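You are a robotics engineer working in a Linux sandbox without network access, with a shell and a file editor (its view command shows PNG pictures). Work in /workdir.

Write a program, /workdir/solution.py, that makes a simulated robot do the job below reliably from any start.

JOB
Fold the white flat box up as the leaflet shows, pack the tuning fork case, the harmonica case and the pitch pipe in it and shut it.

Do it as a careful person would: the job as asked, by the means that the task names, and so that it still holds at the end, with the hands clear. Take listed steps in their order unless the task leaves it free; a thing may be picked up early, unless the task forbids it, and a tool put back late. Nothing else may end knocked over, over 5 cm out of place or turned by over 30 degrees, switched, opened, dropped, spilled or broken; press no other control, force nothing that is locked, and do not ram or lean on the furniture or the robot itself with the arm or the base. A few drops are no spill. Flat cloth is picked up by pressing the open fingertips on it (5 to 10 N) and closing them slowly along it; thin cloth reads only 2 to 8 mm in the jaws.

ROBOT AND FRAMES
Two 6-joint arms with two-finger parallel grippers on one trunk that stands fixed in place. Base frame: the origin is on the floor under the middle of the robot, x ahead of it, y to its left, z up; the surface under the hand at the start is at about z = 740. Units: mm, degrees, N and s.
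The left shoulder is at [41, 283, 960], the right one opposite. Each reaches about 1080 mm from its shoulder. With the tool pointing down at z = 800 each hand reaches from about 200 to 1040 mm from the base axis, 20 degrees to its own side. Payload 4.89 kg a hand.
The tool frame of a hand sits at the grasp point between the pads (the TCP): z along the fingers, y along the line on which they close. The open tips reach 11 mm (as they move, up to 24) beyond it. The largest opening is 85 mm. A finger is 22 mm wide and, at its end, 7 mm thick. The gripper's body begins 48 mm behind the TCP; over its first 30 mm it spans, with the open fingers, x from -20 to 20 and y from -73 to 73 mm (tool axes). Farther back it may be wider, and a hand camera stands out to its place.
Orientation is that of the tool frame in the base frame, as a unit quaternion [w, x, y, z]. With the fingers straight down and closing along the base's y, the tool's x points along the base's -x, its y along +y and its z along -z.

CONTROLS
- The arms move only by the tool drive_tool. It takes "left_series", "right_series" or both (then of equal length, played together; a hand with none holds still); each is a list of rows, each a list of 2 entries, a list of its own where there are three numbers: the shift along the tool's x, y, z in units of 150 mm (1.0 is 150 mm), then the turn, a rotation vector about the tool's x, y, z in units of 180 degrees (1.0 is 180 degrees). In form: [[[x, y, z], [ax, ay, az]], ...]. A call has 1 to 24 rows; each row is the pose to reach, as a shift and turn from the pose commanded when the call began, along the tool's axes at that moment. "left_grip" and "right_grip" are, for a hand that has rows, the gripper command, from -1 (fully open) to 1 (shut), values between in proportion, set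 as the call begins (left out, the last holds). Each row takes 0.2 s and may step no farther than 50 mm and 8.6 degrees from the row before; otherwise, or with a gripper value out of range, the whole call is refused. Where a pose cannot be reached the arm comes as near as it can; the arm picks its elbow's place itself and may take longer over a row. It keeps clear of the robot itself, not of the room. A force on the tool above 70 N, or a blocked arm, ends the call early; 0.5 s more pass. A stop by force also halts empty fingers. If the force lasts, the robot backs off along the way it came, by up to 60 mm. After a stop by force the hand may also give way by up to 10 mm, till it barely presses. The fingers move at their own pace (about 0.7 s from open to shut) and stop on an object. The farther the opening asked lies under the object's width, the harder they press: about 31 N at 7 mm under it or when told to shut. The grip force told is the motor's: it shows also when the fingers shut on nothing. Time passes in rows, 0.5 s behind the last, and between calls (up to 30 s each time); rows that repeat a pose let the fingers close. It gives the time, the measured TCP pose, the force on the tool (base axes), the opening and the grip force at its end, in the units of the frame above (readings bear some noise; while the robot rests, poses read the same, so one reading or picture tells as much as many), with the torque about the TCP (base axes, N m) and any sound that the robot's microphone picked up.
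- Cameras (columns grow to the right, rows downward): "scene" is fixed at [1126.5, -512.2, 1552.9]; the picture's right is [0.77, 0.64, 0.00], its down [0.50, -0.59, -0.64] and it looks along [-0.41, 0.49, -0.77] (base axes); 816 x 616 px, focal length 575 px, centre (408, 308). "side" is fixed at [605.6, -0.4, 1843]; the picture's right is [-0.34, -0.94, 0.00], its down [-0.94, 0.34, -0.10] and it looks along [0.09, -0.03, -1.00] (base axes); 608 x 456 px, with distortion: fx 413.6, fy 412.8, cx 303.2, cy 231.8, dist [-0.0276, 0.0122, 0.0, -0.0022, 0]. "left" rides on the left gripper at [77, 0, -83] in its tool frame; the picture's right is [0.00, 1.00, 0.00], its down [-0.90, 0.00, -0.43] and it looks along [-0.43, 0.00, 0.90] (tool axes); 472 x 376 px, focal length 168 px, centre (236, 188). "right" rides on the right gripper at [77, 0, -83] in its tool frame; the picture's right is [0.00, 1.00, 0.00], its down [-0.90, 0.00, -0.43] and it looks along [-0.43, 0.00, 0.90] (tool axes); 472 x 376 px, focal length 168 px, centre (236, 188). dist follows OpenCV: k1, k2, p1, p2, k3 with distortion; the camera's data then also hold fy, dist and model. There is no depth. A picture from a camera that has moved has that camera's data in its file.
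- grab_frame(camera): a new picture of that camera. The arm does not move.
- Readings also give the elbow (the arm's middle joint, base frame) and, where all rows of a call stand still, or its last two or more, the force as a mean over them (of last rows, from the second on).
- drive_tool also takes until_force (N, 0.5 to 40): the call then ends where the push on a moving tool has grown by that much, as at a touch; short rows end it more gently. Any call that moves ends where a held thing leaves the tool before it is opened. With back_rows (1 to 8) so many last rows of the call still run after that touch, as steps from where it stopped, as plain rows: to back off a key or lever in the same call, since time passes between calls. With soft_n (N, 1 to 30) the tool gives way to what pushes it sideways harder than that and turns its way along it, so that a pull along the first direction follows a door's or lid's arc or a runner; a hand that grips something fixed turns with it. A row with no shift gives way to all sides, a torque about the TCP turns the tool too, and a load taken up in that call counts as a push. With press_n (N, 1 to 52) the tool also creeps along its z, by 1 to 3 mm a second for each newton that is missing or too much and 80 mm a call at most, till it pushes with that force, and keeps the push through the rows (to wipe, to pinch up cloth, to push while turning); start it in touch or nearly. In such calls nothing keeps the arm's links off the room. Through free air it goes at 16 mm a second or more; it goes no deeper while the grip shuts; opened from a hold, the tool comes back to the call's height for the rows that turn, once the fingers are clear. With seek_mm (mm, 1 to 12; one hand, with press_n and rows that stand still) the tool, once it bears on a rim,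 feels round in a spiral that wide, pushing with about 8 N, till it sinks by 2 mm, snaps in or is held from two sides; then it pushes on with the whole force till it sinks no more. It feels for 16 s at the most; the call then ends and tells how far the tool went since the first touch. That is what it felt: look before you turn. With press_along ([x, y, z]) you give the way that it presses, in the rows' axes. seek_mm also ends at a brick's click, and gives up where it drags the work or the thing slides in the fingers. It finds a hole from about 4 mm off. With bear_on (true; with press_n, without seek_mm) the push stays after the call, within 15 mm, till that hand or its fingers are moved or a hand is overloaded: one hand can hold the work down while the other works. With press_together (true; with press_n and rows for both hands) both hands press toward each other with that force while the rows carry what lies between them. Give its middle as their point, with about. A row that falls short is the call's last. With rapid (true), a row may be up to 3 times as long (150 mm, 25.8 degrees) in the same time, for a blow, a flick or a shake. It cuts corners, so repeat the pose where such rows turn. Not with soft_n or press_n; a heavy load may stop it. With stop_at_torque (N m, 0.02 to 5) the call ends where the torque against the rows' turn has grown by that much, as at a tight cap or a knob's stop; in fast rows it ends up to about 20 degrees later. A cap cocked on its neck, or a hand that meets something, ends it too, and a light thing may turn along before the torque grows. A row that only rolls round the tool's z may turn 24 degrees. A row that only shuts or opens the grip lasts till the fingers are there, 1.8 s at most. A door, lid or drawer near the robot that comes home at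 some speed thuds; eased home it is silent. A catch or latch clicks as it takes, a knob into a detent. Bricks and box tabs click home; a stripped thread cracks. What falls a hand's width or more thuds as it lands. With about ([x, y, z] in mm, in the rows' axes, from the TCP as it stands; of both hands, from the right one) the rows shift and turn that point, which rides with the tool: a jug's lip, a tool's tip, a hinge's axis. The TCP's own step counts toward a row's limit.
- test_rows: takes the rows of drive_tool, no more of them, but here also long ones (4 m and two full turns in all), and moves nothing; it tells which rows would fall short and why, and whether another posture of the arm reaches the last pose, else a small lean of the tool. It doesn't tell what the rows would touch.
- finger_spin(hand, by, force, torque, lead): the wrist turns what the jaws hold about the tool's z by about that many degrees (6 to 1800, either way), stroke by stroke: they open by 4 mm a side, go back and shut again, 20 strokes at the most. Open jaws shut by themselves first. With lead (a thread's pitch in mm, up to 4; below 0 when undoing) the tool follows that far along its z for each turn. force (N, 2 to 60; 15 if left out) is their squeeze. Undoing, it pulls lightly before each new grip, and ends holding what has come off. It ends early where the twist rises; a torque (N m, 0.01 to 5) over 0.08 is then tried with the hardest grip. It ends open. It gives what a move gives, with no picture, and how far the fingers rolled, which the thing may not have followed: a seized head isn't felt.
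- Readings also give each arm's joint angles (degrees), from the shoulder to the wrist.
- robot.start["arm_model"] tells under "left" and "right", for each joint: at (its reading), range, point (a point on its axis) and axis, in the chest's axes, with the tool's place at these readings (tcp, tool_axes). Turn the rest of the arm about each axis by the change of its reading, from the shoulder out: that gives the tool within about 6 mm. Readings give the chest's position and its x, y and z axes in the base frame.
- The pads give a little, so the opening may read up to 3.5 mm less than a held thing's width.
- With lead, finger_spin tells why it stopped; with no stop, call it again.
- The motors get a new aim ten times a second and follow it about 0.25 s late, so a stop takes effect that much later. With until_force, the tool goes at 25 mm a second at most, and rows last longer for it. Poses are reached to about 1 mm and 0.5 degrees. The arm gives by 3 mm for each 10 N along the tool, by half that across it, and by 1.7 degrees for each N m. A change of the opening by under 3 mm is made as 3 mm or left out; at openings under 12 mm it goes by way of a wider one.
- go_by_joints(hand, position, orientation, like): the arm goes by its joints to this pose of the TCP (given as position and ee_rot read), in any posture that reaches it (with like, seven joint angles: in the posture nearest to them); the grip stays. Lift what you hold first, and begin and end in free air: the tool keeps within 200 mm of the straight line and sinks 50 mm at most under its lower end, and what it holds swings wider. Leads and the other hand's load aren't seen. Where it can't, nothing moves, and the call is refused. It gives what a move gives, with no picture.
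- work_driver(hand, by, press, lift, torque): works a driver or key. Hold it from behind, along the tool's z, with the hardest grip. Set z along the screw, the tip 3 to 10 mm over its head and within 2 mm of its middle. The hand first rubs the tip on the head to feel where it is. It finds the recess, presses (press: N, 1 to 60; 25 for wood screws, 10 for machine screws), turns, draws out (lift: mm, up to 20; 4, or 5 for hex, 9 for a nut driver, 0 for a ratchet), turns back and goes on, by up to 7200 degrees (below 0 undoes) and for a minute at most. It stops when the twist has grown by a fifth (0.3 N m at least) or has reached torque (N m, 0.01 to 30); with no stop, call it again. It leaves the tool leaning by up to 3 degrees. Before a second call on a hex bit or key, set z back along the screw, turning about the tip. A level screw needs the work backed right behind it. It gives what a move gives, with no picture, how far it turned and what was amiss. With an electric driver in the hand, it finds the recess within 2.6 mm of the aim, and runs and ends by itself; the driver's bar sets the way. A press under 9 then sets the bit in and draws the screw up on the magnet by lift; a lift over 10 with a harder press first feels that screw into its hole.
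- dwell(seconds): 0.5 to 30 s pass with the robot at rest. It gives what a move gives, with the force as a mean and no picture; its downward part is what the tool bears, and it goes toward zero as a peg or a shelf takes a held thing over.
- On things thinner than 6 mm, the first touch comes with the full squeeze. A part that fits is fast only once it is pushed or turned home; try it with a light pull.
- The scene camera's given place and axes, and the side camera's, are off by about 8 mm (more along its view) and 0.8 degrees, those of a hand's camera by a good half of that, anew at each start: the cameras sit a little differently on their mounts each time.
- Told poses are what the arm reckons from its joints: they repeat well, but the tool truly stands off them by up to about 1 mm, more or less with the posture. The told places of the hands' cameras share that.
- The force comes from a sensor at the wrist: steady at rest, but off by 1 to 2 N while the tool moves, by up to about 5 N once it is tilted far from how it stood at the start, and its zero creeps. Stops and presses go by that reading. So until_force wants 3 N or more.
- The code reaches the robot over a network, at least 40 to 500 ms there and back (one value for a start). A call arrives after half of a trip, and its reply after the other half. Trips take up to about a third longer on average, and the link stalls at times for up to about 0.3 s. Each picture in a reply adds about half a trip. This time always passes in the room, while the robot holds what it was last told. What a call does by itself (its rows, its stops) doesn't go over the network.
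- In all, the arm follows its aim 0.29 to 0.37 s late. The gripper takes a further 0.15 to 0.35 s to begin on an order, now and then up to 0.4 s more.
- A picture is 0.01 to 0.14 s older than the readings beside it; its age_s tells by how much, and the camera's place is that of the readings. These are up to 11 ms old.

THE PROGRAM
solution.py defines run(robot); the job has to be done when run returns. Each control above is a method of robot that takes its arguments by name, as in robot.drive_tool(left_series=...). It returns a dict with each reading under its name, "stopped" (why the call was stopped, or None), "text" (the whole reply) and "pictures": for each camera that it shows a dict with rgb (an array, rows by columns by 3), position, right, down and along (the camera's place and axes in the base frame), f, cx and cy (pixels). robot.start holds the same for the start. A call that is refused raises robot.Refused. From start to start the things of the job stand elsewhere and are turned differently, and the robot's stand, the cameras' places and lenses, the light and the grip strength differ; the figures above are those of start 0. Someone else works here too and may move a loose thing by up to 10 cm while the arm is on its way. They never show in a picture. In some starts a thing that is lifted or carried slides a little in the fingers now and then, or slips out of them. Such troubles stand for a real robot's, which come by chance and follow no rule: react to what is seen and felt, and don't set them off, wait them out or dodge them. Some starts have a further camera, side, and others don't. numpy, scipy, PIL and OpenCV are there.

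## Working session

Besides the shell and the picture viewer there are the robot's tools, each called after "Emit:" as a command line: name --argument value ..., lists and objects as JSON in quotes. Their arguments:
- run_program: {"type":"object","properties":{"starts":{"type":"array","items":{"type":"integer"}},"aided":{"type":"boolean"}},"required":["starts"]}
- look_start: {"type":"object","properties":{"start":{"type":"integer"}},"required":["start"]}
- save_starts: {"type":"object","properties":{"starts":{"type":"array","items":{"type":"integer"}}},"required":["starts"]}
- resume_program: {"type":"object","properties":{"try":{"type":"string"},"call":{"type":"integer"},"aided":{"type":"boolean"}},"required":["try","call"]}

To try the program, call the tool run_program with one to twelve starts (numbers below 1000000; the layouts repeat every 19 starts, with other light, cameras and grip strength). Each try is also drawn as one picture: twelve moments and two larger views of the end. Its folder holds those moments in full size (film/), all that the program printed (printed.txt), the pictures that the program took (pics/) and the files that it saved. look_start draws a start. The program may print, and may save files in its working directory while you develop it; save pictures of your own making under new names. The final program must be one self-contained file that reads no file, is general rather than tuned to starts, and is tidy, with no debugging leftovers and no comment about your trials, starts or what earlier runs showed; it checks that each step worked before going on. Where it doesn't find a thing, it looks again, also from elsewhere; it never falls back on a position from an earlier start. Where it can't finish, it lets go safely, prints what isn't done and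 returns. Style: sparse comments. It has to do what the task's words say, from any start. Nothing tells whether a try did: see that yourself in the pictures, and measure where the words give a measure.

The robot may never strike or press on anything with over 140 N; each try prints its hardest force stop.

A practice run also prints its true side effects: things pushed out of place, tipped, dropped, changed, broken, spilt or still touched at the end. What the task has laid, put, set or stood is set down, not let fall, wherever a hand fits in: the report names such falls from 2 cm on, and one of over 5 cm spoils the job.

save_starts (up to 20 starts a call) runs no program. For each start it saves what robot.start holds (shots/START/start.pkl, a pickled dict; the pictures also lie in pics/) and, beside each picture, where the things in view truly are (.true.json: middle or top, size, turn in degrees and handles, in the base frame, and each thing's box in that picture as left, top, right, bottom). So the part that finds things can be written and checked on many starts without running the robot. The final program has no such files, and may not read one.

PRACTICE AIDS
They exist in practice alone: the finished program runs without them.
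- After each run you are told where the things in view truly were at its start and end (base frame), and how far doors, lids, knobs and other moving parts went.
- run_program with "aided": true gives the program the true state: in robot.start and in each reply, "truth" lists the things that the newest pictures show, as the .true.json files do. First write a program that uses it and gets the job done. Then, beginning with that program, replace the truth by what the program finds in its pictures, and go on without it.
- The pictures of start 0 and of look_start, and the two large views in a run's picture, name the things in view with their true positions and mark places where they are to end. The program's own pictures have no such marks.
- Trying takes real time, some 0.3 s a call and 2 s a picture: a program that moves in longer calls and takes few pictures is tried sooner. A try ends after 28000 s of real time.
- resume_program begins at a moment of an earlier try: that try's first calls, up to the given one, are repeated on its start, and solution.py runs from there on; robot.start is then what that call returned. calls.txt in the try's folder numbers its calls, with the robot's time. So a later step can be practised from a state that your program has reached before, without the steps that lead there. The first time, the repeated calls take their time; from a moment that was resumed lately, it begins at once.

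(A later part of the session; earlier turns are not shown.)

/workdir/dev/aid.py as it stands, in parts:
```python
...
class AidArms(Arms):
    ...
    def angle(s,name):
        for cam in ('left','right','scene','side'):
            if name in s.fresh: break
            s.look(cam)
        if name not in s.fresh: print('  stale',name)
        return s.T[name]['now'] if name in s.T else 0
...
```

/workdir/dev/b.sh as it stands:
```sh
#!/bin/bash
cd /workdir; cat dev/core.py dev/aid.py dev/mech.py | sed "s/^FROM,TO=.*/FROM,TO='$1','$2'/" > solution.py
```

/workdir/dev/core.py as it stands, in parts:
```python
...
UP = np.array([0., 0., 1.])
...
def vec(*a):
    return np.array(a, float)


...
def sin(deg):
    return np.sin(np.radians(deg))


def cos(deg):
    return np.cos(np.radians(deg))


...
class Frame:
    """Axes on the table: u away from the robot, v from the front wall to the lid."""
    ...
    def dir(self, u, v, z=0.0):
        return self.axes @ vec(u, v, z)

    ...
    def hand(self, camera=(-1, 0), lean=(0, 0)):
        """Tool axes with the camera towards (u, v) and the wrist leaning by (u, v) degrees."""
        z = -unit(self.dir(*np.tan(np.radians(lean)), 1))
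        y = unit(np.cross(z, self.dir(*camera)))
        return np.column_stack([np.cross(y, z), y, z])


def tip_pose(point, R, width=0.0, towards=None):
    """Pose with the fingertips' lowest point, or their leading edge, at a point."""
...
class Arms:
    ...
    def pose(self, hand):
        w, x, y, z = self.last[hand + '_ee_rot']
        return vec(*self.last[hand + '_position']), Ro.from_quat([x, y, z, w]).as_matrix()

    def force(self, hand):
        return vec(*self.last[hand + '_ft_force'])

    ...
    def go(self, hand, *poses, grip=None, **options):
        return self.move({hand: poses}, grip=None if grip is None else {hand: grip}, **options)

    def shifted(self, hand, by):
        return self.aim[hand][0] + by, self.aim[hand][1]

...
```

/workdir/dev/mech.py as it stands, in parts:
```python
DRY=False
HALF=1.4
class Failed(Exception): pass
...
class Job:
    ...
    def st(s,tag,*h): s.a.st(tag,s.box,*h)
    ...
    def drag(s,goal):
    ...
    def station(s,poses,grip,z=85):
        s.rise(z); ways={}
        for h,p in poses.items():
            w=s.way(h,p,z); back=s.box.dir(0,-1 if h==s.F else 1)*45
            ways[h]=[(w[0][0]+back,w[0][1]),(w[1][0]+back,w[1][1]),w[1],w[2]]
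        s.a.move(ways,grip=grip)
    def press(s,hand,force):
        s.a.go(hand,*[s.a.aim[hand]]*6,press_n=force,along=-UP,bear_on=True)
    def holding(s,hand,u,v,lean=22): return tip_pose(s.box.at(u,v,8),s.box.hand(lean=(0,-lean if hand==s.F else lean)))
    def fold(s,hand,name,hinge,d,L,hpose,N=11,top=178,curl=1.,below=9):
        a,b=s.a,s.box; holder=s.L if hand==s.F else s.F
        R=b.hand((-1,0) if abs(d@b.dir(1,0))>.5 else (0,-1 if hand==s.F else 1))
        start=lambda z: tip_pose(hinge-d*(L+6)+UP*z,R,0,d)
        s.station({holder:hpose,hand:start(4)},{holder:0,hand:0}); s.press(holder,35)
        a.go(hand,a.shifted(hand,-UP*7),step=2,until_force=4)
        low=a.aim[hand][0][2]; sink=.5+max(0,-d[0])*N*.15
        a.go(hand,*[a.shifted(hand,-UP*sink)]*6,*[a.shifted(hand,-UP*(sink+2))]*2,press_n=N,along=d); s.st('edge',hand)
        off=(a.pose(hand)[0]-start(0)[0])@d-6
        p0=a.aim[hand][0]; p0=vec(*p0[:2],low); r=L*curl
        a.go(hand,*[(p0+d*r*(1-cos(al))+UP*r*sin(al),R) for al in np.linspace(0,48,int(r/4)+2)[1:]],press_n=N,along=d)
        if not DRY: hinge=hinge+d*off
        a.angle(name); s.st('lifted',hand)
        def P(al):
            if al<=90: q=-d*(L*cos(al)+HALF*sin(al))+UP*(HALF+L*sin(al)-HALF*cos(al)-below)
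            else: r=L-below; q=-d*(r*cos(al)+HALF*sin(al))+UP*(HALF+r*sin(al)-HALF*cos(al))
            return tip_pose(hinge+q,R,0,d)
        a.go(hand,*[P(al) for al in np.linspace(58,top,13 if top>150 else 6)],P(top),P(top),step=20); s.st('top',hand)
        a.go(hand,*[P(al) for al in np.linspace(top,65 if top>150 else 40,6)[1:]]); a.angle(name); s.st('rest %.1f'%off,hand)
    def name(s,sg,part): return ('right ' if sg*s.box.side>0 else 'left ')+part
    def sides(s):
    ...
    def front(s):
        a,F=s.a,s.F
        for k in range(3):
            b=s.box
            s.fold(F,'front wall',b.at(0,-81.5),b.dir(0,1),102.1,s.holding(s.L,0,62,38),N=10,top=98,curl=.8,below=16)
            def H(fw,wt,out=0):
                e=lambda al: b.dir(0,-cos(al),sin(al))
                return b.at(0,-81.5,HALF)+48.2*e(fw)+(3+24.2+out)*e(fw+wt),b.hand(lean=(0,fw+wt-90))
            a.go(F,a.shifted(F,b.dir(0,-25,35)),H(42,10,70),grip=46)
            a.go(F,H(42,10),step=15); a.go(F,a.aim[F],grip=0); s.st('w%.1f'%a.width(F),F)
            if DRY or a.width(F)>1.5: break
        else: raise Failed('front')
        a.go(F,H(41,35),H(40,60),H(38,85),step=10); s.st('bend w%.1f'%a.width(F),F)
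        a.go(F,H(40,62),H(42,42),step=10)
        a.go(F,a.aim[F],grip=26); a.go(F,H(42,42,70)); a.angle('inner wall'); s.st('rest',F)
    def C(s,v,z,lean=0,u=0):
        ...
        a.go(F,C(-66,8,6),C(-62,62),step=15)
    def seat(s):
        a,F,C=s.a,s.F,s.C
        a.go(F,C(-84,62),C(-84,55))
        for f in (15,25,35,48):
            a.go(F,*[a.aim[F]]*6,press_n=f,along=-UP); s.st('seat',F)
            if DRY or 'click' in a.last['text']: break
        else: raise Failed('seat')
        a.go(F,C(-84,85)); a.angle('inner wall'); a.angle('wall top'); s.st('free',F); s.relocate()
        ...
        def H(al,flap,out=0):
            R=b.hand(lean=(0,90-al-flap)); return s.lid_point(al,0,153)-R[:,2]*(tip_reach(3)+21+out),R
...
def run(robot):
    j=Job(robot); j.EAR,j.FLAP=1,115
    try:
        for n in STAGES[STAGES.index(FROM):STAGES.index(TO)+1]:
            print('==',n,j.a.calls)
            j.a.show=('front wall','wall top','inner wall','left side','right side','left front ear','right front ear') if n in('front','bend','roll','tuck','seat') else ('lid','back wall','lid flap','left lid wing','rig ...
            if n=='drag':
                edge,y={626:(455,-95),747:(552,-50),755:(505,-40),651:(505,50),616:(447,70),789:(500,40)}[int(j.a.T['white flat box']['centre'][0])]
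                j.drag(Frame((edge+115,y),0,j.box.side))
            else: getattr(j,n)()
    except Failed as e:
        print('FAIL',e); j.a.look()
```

Emit:
resume_program --try "026_start15" --call 46 --aided true

```text
start 15: the program ran to its end; ended at 224 s after 45 calls; force stops 0; side effects: music carton is still touched; music carton roll is still touched; picture: runs/028_start15/film.png
truly, at the start (base frame, mm): white flat box middle [747.0, -39.0, 741.0], turned 12.0 degrees; tuning fork case middle [679.0, 365.0, 750.0], turned 150.0 degrees; white flat box inside top [747.0, -38.0, 743.0], turned 12.0 degrees; harmonica case middle [703.0, -301.0, 752.0], turned -176.0 degrees; pitch pipe middle [877.0, -372.0, 749.0], turned -166.0 degrees; white flat box left front ear middle [652.0, -170.0, 741.0], turned to -0.0 degrees (shut 90.0, open 0.0); white flat box left lid wing middle [595.0, 142.0, 741.0], turned to 0.0 degrees (shut 90.0, open 0.0); white flat box left back ear middle [607.0, 38.0, 741.0], turned to 0.0 degrees (shut 90.0, open 0.0); white flat box lid middle [704.0, 162.0, 741.0], turned to 0.0 degrees (shut 90.0, open 0.0); white flat box left side middle [629.0, -65.0, 741.0], turned to 0.0 degrees (shut 90.0, open 0.0); white flat box inner wall middle [781.0, -196.0, 741.0], turned to 0.0 degrees (shut 90.0, open 0.0); white flat box lid flap middle [684.0, 256.0, 741.0], turned to 0.0 degrees (shut 90.0, open 0.0); white flat box wall top middle [775.0, -170.0, 741.0], turned to -0.0 degrees (shut 90.0, open 0.0); white flat box back wall middle [725.0, 64.0, 741.0], turned to -0.0 degrees (shut 90.0, open 0.0); white flat box front wall middle [769.0, -143.0, 741.0], turned to -0.0 degrees (shut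 90.0, open 0.0); white flat box right lid wing middle [811.0, 188.0, 741.0], turned to 0.0 degrees (shut 90.0, open 0.0)
truly, at the end (base frame, mm): white flat box middle [692.0, -51.0, 741.0], turned 3.0 degrees; tuning fork case middle [679.0, 365.0, 750.0], turned 150.0 degrees; white flat box inside top [692.0, -49.0, 743.0], turned 3.0 degrees; harmonica case middle [703.0, -301.0, 752.0], turned -176.0 degrees; pitch pipe middle [877.0, -372.0, 749.0], turned -166.0 degrees; white flat box wall top middle [696.0, -130.0, 791.0], turned to 70.4 degrees (shut 90.0, open 0.0); white flat box back wall middle [686.0, 54.0, 742.0], turned to 0.0 degrees (shut 90.0, open 0.0); white flat box inner wall middle [696.0, -125.0, 768.0], turned to 106.9 degrees (shut 90.0, open 0.0); white flat box front wall middle [697.0, -133.0, 766.0], turned to 89.7 degrees (shut 90.0, open 0.0); white flat box left back ear middle [618.0, 21.0, 765.0], turned to 93.9 degrees (shut 90.0, open 0.0); white flat box right back ear middle [757.0, 29.0, 765.0], turned to 92.7 degrees (shut 90.0, open 0.0); white flat box left front ear middle [629.0, -133.0, 765.0], turned to 89.6 degrees (shut 90.0, open 0.0); white flat box right front ear middle [764.0, -126.0, 766.0], turned to 89.6 degrees (shut 90.0, open 0.0); white flat box left side middle [596.0, -57.0, 766.0], turned to 90.1 degrees (shut 90.0, open 0.0); white flat box right side middle [788.0, -46.0, 766.0], turned to 90.0 degrees (shut 90.0, open 0.0); white flat box lid middle [681.0, 155.0, 742.0], turned to -0.0 degrees (shut 90.0, open 0.0)
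truly, parts that move: white flat box left front ear turns from 90 (shut) to 0 (open) degrees: -0 at the start, -0 to 112.2 on the way, 89.6 at the end; white flat box left lid wing turns from 90 (shut) to 0 (open) degrees: 0 at the start, 0 to 0 on the way, 0 at the end; white flat box left back ear turns from 90 (shut) to 0 (open) degrees: 0 at the start, 0 to 93.9 on the way, 93.9 at the end; white flat box lid turns from 90 (shut) to 0 (open) degrees: 0 at the start, 0 to 0 on the way, -0 at the end; white flat box left side turns from 90 (shut) to 0 (open) degrees: 0 at the start, 0 to 90.8 on the way, 90.1 at the end; white flat box inner wall turns from 90 (shut) to 0 (open) degrees: 0 at the start, -3.7 to 107.8 on the way, 106.9 at the end; white flat box lid flap turns from 90 (shut) to 0 (open) degrees: 0 at the start, 0 to 0 on the way, 0 at the end; white flat box wall top turns from 90 (shut) to 0 (open) degrees: -0 at the start, -0.9 to 98.8 on the way, 70.4 at the end
 #16 t155 r[  -1.1 -193.6   23.6] F[ -2.1 -10.1   6.4] | fw=1 iw=-1 lfe=75 ls=78 rfe=76 rs=80 wt=-1 d[ 1.4 -0.6] -0.2
lifted    #17 t160 r[  -1.1 -171.6   84.3] F[ 0.4 -6.   2.3] | fw=26 iw=11 lfe=75 ls=78 rfe=76 rs=80 wt=12 d[ 2.3 -0.2] -0.3
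top       #18 t163 r[ -0.2 -80.1 112.2] F[-0.1 -1.4  3. ] | fw=72 iw=12 lfe=84 ls=76 rfe=84 rs=76 wt=43 d[ 2.3 -0.2] -0.3
rest 1.0  #19 t166 r[   0.8 -170.6   73.5] F[-0.1  0.4  0.4] | fw=34 iw=1 lfe=76 ls=76 rfe=76 rs=76 wt=20 d[ 2.3 -0.2] -0.3
w3.1      #22 t173 r[  -0.1 -134.    54.7] F[ 0.6 -2.4 -1.3] | fw=42 iw=-4 lfe=76 ls=76 rfe=76 rs=76 wt=14 d[ 2.5 -0.5] -0.5
bend w3.1 #23 t176 r[   0.3 -104.9   55.9] F[ 0.1 -1.9  6.4] | fw=40 iw=8 lfe=76 ls=76 rfe=76 rs=76 wt=75 d[ 2.4 -0.9] -0.5
rest      #26 t181 r[   0.2 -127.5  130.1] F[-0.5  0.   0.4] | fw=34 iw=1 lfe=76 ls=76 rfe=76 rs=76 wt=37 d[ 2.5 -0.5] -0.5
== roll 26
over      #28 t190 r[  0.8 -41.8  76.2] F[-0.3 -5.   8.7] | fw=91 iw=14 lfe=112 ls=86 rfe=112 rs=86 wt=74 d[ 2.6 -0.5] -0.6
ease      #29 t192 r[  0.2 -80.7  96.3] F[-0.3  0.1  2.5] | fw=64 iw=7 lfe=85 ls=83 rfe=84 rs=82 wt=73 d[ 2.6 -0.5] -0.6
over      #30 t195 r[  0.5 -41.9  74.8] F[ 0.4 -3.8  7.2] | fw=91 iw=9 lfe=102 ls=88 rfe=103 rs=88 wt=81 d[ 2.6 -0.5] -0.6
down      #31 t196 r[  1.1 -39.4  71.6] F[-2.4 -5.5 14.7] | fw=91 iw=14 lfe=102 ls=89 rfe=103 rs=89 wt=82 d[ 2.6 -0.5] -0.6
ease      #32 t199 r[  0.2 -80.8  96.7] F[-0.6  0.   1.8] | fw=64 iw=6 lfe=85 ls=83 rfe=84 rs=82 wt=73 d[ 2.6 -0.5] -0.6
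over      #33 t202 r[  0.5 -41.6  74.1] F[-0.  -3.4  6.4] | fw=91 iw=8 lfe=98 ls=88 rfe=101 rs=88 wt=83 d[ 2.6 -0.5] -0.6
down      #34 t203 r[  0.6 -38.6  69.1] F[ 0.5 -2.8  9. ] | fw=91 iw=15 lfe=98 ls=90 rfe=100 rs=90 wt=87 d[ 2.6 -0.5] -0.6
in        #35 t205 r[  1. -38.  57.] F[-0.9  0.8  8.1] | fw=91 iw=23 lfe=92 ls=91 rfe=92 rs=91 wt=99 d[ 2.6 -0.5] -0.6
== tuck 35
tuck      #38 t212 r[ -0.7 -61.   28.5] F[-0.4 13.9  0.3] | fw=90 iw=107 lfe=90 ls=90 rfe=90 rs=90 wt=70 d[ 2.8 -1.9] -0.6
== seat 39
seat      #41 t217 r[  0.3 -72.9  76.4] F[-2.6 -0.7 15.9] | fw=90 iw=108 lfe=90 ls=90 rfe=90 rs=90 wt=70 d[ 3.  -1.9] -0.8
seat      #42 t219 r[  0.3 -72.9  76.3] F[-5.3 -1.3 24.5] | fw=90 iw=107 lfe=90 ls=90 rfe=90 rs=90 wt=70 d[ 3.  -1.9] -0.8
seat      #43 t221 r[  0.3 -72.8  76.2] F[-8.  -1.9 34.9] | fw=90 iw=107 lfe=90 ls=90 rfe=90 rs=90 wt=70 d[ 3.  -1.9] -0.8
seat      #44 t223 r[  0.4 -72.7  76.1] F[-11.6  -2.9  47.5] | fw=90 iw=107 lfe=90 ls=90 rfe=90 rs=90 wt=70 d[ 3.4 -2. ] -0.5
FAIL seat
```

```bash
cd /workdir; r=$(ls -d runs/* | tail -1); head -48 $r/printed.txt | cut -c1-190 | sed 's/ \+/ /g'
```

```text
== front 0
edge #5 t125 r[ -0.9 -193.8 23.8] F[ -2.6 -10. 6. ] | lfe=76 ls=78 rfe=76 rs=80 d[ 0.5 -0.7] -0.1
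lifted #6 t130 r[ -1. -163.3 82.9] F[-0.5 0. 0.2] | fw=1 iw=-1 lfe=75 ls=78 rfe=76 rs=80 wt=-1 d[ 0.9 -0. ] -0.1
top #7 t133 r[ 0.3 -82. 110.5] F[-0.3 -0.1 0.5] | fw=1 iw=-1 lfe=75 ls=78 rfe=76 rs=80 wt=-1 d[ 1.4 -0.3] -0.2
rest 0.8 #8 t135 r[ 0.4 -169.8 74.3] F[-0.4 0.2 0.7] | fw=1 iw=-1 lfe=75 ls=78 rfe=76 rs=80 wt=-1 d[ 1.4 -0.5] -0.2
w0.0 #11 t142 r[ -0.2 -134.5 55. ] F[-0.3 -0.5 -1.1] | fw=1 iw=-1 lfe=75 ls=78 rfe=76 rs=80 wt=-1 d[ 1.4 -0.8] -0.2
edge #16 t155 r[ -1.1 -193.6 23.6] F[ -2.1 -10.1 6.4] | fw=1 iw=-1 lfe=75 ls=78 rfe=76 rs=80 wt=-1 d[ 1.4 -0.6] -0.2
lifted #17 t160 r[ -1.1 -171.6 84.3] F[ 0.4 -6. 2.3] | fw=26 iw=11 lfe=75 ls=78 rfe=76 rs=80 wt=12 d[ 2.3 -0.2] -0.3
top #18 t163 r[ -0.2 -80.1 112.2] F[-0.1 -1.4 3. ] | fw=72 iw=12 lfe=84 ls=76 rfe=84 rs=76 wt=43 d[ 2.3 -0.2] -0.3
rest 1.0 #19 t166 r[ 0.8 -170.6 73.5] F[-0.1 0.4 0.4] | fw=34 iw=1 lfe=76 ls=76 rfe=76 rs=76 wt=20 d[ 2.3 -0.2] -0.3
w3.1 #22 t173 r[ -0.1 -134. 54.7] F[ 0.6 -2.4 -1.3] | fw=42 iw=-4 lfe=76 ls=76 rfe=76 rs=76 wt=14 d[ 2.5 -0.5] -0.5
bend w3.1 #23 t176 r[ 0.3 -104.9 55.9] F[ 0.1 -1.9 6.4] | fw=40 iw=8 lfe=76 ls=76 rfe=76 rs=76 wt=75 d[ 2.4 -0.9] -0.5
rest #26 t181 r[ 0.2 -127.5 130.1] F[-0.5 0. 0.4] | fw=34 iw=1 lfe=76 ls=76 rfe=76 rs=76 wt=37 d[ 2.5 -0.5] -0.5
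== roll 26
over #28 t190 r[ 0.8 -41.8 76.2] F[-0.3 -5. 8.7] | fw=91 iw=14 lfe=112 ls=86 rfe=112 rs=86 wt=74 d[ 2.6 -0.5] -0.6
ease #29 t192 r[ 0.2 -80.7 96.3] F[-0.3 0.1 2.5] | fw=64 iw=7 lfe=85 ls=83 rfe=84 rs=82 wt=73 d[ 2.6 -0.5] -0.6
over #30 t195 r[ 0.5 -41.9 74.8] F[ 0.4 -3.8 7.2] | fw=91 iw=9 lfe=102 ls=88 rfe=103 rs=88 wt=81 d[ 2.6 -0.5] -0.6
down #31 t196 r[ 1.1 -39.4 71.6] F[-2.4 -5.5 14.7] | fw=91 iw=14 lfe=102 ls=89 rfe=103 rs=89 wt=82 d[ 2.6 -0.5] -0.6
ease #32 t199 r[ 0.2 -80.8 96.7] F[-0.6 0. 1.8] | fw=64 iw=6 lfe=85 ls=83 rfe=84 rs=82 wt=73 d[ 2.6 -0.5] -0.6
over #33 t202 r[ 0.5 -41.6 74.1] F[-0. -3.4 6.4] | fw=91 iw=8 lfe=98 ls=88 rfe=101 rs=88 wt=83 d[ 2.6 -0.5] -0.6
down #34 t203 r[ 0.6 -38.6 69.1] F[ 0.5 -2.8 9. ] | fw=91 iw=15 lfe=98 ls=90 rfe=100 rs=90 wt=87 d[ 2.6 -0.5] -0.6
in #35 t205 r[ 1. -38. 57.] F[-0.9 0.8 8.1] | fw=91 iw=23 lfe=92 ls=91 rfe=92 rs=91 wt=99 d[ 2.6 -0.5] -0.6
== tuck 35
tuck #38 t212 r[ -0.7 -61. 28.5] F[-0.4 13.9 0.3] | fw=90 iw=107 lfe=90 ls=90 rfe=90 rs=90 wt=70 d[ 2.8 -1.9] -0.6
== seat 39
seat #41 t217 r[ 0.3 -72.9 76.4] F[-2.6 -0.7 15.9] | fw=90 iw=108 lfe=90 ls=90 rfe=90 rs=90 wt=70 d[ 3. -1.9] -0.8
seat #42 t219 r[ 0.3 -72.9 76.3] F[-5.3 -1.3 24.5] | fw=90 iw=107 lfe=90 ls=90 rfe=90 rs=90 wt=70 d[ 3. -1.9] -0.8
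seat #43 t221 r[ 0.3 -72.8 76.2] F[-8. -1.9 34.9] | fw=90 iw=107 lfe=90 ls=90 rfe=90 rs=90 wt=70 d[ 3. -1.9] -0.8
seat #44 t223 r[ 0.4 -72.7 76.1] F[-11.6 -2.9 47.5] | fw=90 iw=107 lfe=90 ls=90 rfe=90 rs=90 wt=70 d[ 3.4 -2. ] -0.5
FAIL seat
```

```bash
cd /workdir; python3 - <<'E'
s=open('dev/mech.py').read()
def between(a,b,new):
    global s
    i=s.index(a); j=s.index(b,i); s=s[:i]+new+s[j:]
between("    def fold(s,","    def name(s,",'''    def fold(s,hand,name,hinge,d,L,hpose,N=18,top=178,first=None,curl=1.,below=10):
        a,b=s.a,s.box; holder=s.L if hand==s.F else s.F
        R=b.hand((-1,0) if abs(d@b.dir(1,0))>.5 else (0,-1 if hand==s.F else 1))
        start=lambda z: tip_pose(hinge-d*(L+6)+UP*z,R,0,d)
        arc=lambda r,al: d*r*(1-cos(al))+UP*r*sin(al)
        s.station({holder:hpose,hand:start(4)},{holder:0,hand:0}); s.press(holder,40)
        a.go(hand,a.shifted(hand,-UP*7),step=2,until_force=4)
        low=a.aim[hand][0][2]; sink=1.5+max(0,-d[0])*N*.15
        a.go(hand,*[a.shifted(hand,-UP*sink)]*6,press_n=N,along=d)
        off=(a.pose(hand)[0]-start(0)[0])@d-6
        p0=a.aim[hand][0]; p0=vec(*p0[:2],low); r=first or L
        a.go(hand,*[(p0+arc(r,al),R) for al in (5,10,15,20,25,30,34,38,38,32,26,21,17)],press_n=N,along=d)
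        if not DRY: hinge=hinge+d*off
        a.go(hand,a.shifted(hand,-d*8),start(10),start(3),step=10); a.angle(name); s.st('creased %.1f'%off,hand)
        a.go(hand,*[a.aim[hand]]*5,press_n=7,along=d)
        p0=a.aim[hand][0]; r=L*curl; a0=np.degrees(np.arcsin(10/r))
        a.go(hand,*[(p0+arc(r,al)-arc(r,a0),R) for al in np.linspace(a0,50,int(r/8)+2)[1:]],press_n=8,along=d)
        a.angle(name); s.st('lifted',hand)
        def P(al):
            if al<=90: q=-d*(L*cos(al)+HALF*sin(al))+UP*(HALF+L*sin(al)-HALF*cos(al)-below)
            else: r=L-below; q=-d*(r*cos(al)+HALF*sin(al))+UP*(HALF+r*sin(al)-HALF*cos(al))
            return tip_pose(hinge+q,R,0,d)
        a.go(hand,*[P(al) for al in np.linspace(58,top,13 if top>150 else 6)],P(top),P(top),step=20); s.st('top',hand)
        a.go(hand,*[P(al) for al in np.linspace(top,65 if top>150 else 40,6)[1:]]); a.angle(name); s.st('rest',hand)
''')
s=s.replace("N=10,top=98,curl=.8,below=16","N=22,top=98,first=56,curl=.8,below=20")
s=s.replace("a.go(F,H(41,35),H(40,60),H(38,85),step=10)","a.go(F,H(41,35),H(40,65),H(36,97),step=10)").replace("H(40,62),H(42,42),step=10","H(38,70),H(40,48),step=10").replace("H(42,42,70)","H(40,48,70)")
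between("        for k in range(3):\n            a.go(F,*[C(*q) for q in [(-70,58)","    def seat(s):",'''        for k in range(5):
            a.go(F,*[C(*q) for q in [(-70,58),(-84,69),(-90,71)]],step=7)
            a.go(F,*[C(*q) for q in over],step=6); s.st('over',F)
            a.go(F,C(-49,41),step=6); s.st('down',F)
            if a.force(F)[2]>14: continue
            a.go(F,C(-51,31,3),step=6); s.st('in',F)
            if a.force(F)[2]<18: break
        else: raise Failed('jam')
    def tuck(s):
        a,F,C=s.a,s.F,s.C
        a.go(F,C(-52,18,6),C(-54,5.5,6),step=6); s.press(s.L,52)
        a.go(F,C(-62,5,6),C(-68,5,6),C(-74,5.5,6),C(-79,6,6),step=3); s.st('tuck',F)
        for v in (-82,-85,-88,-91):
            a.go(F,C(v,6,6),step=1.5); s.st('tuck',F)
            if 'click' in a.last['text'] or a.force(F)@s.box.dir(0,1)>28: break
        s.clicked='click' in a.last['text']
        a.go(F,C(-66,8,6),C(-62,62),step=15)
''')
s=s.replace("if DRY or 'click' in a.last['text']: break\n        else: raise Failed('seat')","if DRY or s.clicked or 'click' in a.last['text']: break\n        else: raise Failed('seat')")
between("            if n=='drag':","            else: getattr",'''            if n=='drag':
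                x,y={626:(630,-95),747:(657,-50),755:(680,-40),651:(612,50),616:(554,70),789:(675,55)}[int(j.a.T['white flat box']['centre'][0])]
                for k in range(3):
                    if np.hypot(*(j.box.o[:2]-(x,y)))>8 or abs(j.box.heading)>2: j.drag(Frame((x,y),0,j.box.side))
''')
open('dev/mech.py','w').write(s)
E
dev/b.sh drag shut; python3 dev/mock.py 2 15 11 13 12 9| tail -40
```

```text
start 2
 time 367 calls 219
start 15
 time 363 calls 210
start 11
 time 360 calls 214
start 13
 time 364 calls 210
start 12
 time 365 calls 210
start 9
 time 365 calls 222
```

```bash
cd /workdir; ls; ls dev; wc -l dev/*.py solution.py; cat dev/b.sh
```

```text
dev
pics
runs
shots
solution.py
start0
aid.py
b.sh
blank.npy
core.py
e1.py
geo.py
hand.py
kin.py
l1.png
lib0.py
m1.png
m2.png
mech.py
mech_v1.py
mock.py
mont.py
old_pinch_roll.txt
poses.json
rect.py
v.py
   34 dev/aid.py
  149 dev/core.py
   40 dev/e1.py
   22 dev/geo.py
   19 dev/hand.py
   54 dev/kin.py
   49 dev/lib0.py
  238 dev/mech.py
  198 dev/mech_v1.py
   42 dev/mock.py
    8 dev/mont.py
   41 dev/rect.py
   13 dev/v.py
  421 solution.py
 1328 total
#!/bin/bash
cd /workdir; cat dev/core.py dev/aid.py dev/mech.py | sed "s/^FROM,TO=.*/FROM,TO='$1','$2'/" > solution.py
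```

```bash
cd /workdir; cat dev/core.py dev/aid.py
```

```text
import numpy as np, cv2
from scipy.spatial.transform import Rotation as Ro
np.set_printoptions(precision=1, suppress=True, linewidth=160)

TABLE = 740.0
UP = np.array([0., 0., 1.])
HANDS = ('left', 'right')
GIVE = np.array([0.15, 0.15, 0.3])


def vec(*a):
    return np.array(a, float)


def unit(a):
    return a / np.linalg.norm(a)


def sin(deg):
    return np.sin(np.radians(deg))


def cos(deg):
    return np.cos(np.radians(deg))


def tip_reach(width):
    """How far the fingertips reach beyond the TCP at an opening."""
    return np.sqrt(57.1 ** 2 - (width / 2 - 4.9) ** 2) * 0.95 - 29.85


class Frame:
    """Axes on the table: u away from the robot, v from the front wall to the lid."""

    def __init__(self, xy, heading, side):
        self.o = vec(xy[0], xy[1], TABLE)
        self.heading, self.side = heading, side
        self.axes = np.array([[cos(heading), -sin(heading) * side, 0],
                              [sin(heading), cos(heading) * side, 0], [0, 0, 1]])

    def at(self, u, v, z=0.0):
        return self.o + self.axes @ vec(u, v, z)

    def dir(self, u, v, z=0.0):
        return self.axes @ vec(u, v, z)

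    def local(self, p):
        return (np.asarray(p) - self.o) @ self.axes

    def hand(self, camera=(-1, 0), lean=(0, 0)):
        """Tool axes with the camera towards (u, v) and the wrist leaning by (u, v) degrees."""
        z = -unit(self.dir(*np.tan(np.radians(lean)), 1))
        y = unit(np.cross(z, self.dir(*camera)))
        return np.column_stack([np.cross(y, z), y, z])


def tip_pose(point, R, width=0.0, towards=None):
    """Pose with the fingertips' lowest point, or their leading edge, at a point."""
    mid = R[:, 2] * tip_reach(width)
    corners = np.array([[x, y, 0] for x in (-11, 11) for y in (-width / 2 - 7, width / 2 + 7)]) @ R.T
    p = point - mid - UP * corners[:, 2].min()
    if towards is not None:
        p = p - towards * (corners @ towards).max()
    return p, R


class Arms:
    """Absolute poses on top of drive_tool's relative rows."""

    def __init__(self, robot):
        self.robot, self.last = robot, robot.start
        self.aim = {h: self.pose(h) for h in HANDS}
        self.short, self.unsure = False, set()
        self.calls = 0

    def pose(self, hand):
        w, x, y, z = self.last[hand + '_ee_rot']
        return vec(*self.last[hand + '_position']), Ro.from_quat([x, y, z, w]).as_matrix()

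    def force(self, hand):
        return vec(*self.last[hand + '_ft_force'])

    def width(self, hand):
        return self.last[hand + '_width']

    def _rows(self, ways, step, turn):
        rows, prev = {h: [] for h in ways}, dict(self.aim)
        for i in range(max(map(len, ways.values()))):
            goal = {h: w[min(i, len(w) - 1)] for h, w in ways.items()}
            spin = {h: Ro.from_matrix(prev[h][1].T @ goal[h][1]).as_rotvec() for h in ways}
            n = max(max(np.linalg.norm(goal[h][0] - prev[h][0]) / step,
                        np.degrees(np.linalg.norm(spin[h])) / turn) for h in ways)
            n = max(1, int(np.ceil(n - 1e-6)))
            for h in ways:
                p, R = prev[h]
                rows[h] += [(p + (goal[h][0] - p) * k / n, R @ Ro.from_rotvec(spin[h] * k / n).as_matrix())
                            for k in range(1, n + 1)]
            prev.update(goal)
        return rows

    def move(self, ways, step=45.0, turn=8.4, grip=None, along=None, **options):
        """Drives hands through lists of poses; False if stopped or out of reach."""
        rows = self._rows(ways, step, turn)
        for first in range(0, max(map(len, rows.values())), 24):
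            args = dict(options)
            for h in rows:
                p0, R0 = self.aim[h]
                args[h + '_series'] = [[(R0.T @ (p - p0) / 150).tolist(),
                                        (Ro.from_matrix(R0.T @ R).as_rotvec() / np.pi).tolist()]
                                       for p, R in rows[h][first:first + 24]]
                if grip and h in grip:
                    args[h + '_grip'] = float(np.clip(1 - 2 * grip[h] / 85, -1, 1))
                if along is not None:
                    args['press_along'] = (R0.T @ along).tolist()
            self.last = self.robot.drive_tool(**args)
            self.calls += 1
            self.short = 'out of reach' in self.last['text']
            for h in rows:
                self.aim[h] = rows[h][first:first + 24][-1]
            self.note()
            for h in rows:
                self._follow(h, options)
            if self.last['stopped'] or self.short:
                return False
        return True

    def _follow(self, hand, options):
        """Stops and presses shift the commanded pose, so it is taken from the readings where they show it."""
        p, R = self.pose(hand)
        load = R.T @ self.force(hand)
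        halted = self.short or self.last['stopped']
        if halted or 'press_n' in options:
            self.unsure.add(hand)
        if halted and 'until_force' not in options:
            self.aim[hand] = p, R
        elif np.linalg.norm(load) < 2:
            self.aim[hand] = p, R
            self.unsure.discard(hand)
        elif hand in self.unsure:
            self.aim[hand] = p - R @ (load * GIVE), self.aim[hand][1]

    def go(self, hand, *poses, grip=None, **options):
        return self.move({hand: poses}, grip=None if grip is None else {hand: grip}, **options)

    def shifted(self, hand, by):
        return self.aim[hand][0] + by, self.aim[hand][1]

    def note(self):
        pass
DEBUG=()
class AidArms(Arms):
    def __init__(s,robot):
        s.show=(); s.T={}; s.fresh=set(); Arms.__init__(s,robot); s.take(robot.start); s.base=0
    def take(s,r):
        s.fresh=set()
        for t in r.get('truth') or []:
            n=t['name'].replace('white flat box ',''); s.T[n]=t; s.fresh.add(n)
    def note(s):
        s.take(s.last)
        odd=[l for l in s.last['text'].split('\n') if not l.startswith(('left_','right_','time','chest','stops so far','left joints allow','right joints allow')) and 'as much as was asked' not in l]
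        if DEBUG: print('   #%d'%s.calls,[(h[0],s.aim[h][0].round(1).tolist(),s.pose(h)[0].tolist(),s.force(h).tolist(),s.width(h)) for h in DEBUG],s.unsure,s.last['stopped'])
        if odd: print('  ! #%d'%s.calls,[l[:130] for l in odd])
    def look(s,cam='scene'):
        g=s.robot.grab_frame(camera=cam); s.calls+=1; s.take(g); return g
    def angle(s,name):
        for cam in ('left','right','scene','side'):
            if name in s.fresh: break
            s.look(cam)
        if name not in s.fresh: print('  stale',name)
        return s.T[name]['now'] if name in s.T else 0
    def ang(s): return ' '.join('%s%s%.0f'%(''.join(w[0] for w in n.split()) if ' ' in n else n,'=' if n in s.fresh else '~',t['now']) for n,t in sorted(s.T.items()) if 'now' in t and abs(t['now'])>.5 and (n in s.show or not s.show))
    def true_frame(s):
        b=s.T['white flat box']; c=vec(*b['centre'][:2]); a=b['yaw']
        loc={'lid flap':282.6,'lid':129.6,'inner wall':-136.5,'wall top':-129.7,'front wall':-81.5,'back wall':81.5}
        flat=lambda n: n in s.fresh and abs(s.T[n]['pivot'][2]-741.4)<1.5
        pts=[(0,c)]+[(v,vec(*s.T[n]['pivot'][:2])) for n,v in loc.items() if flat(n)]
        if np.ptp([v for v,_ in pts])>200:
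            k,c=np.polyfit([v for v,_ in pts],np.array([p for _,p in pts]),1); a=np.degrees(np.arctan2(-k[0],k[1]))
        side=1 if abs(a)<90 else -1
        return Frame(c,a if side==1 else (a+360)%360-180,side)
    def st(s,tag,box,*hands):
        f=s.true_frame()
        print('%-9s #%d t%.0f'%(tag,s.calls,s.last['time']),*['%s%s F%s'%(h[0],box.local(s.pose(h)[0]),s.force(h)@box.axes) for h in hands],'|',s.ang(),'d%s %.1f'%(box.local(f.o)[:2],f.heading-box.heading))
```

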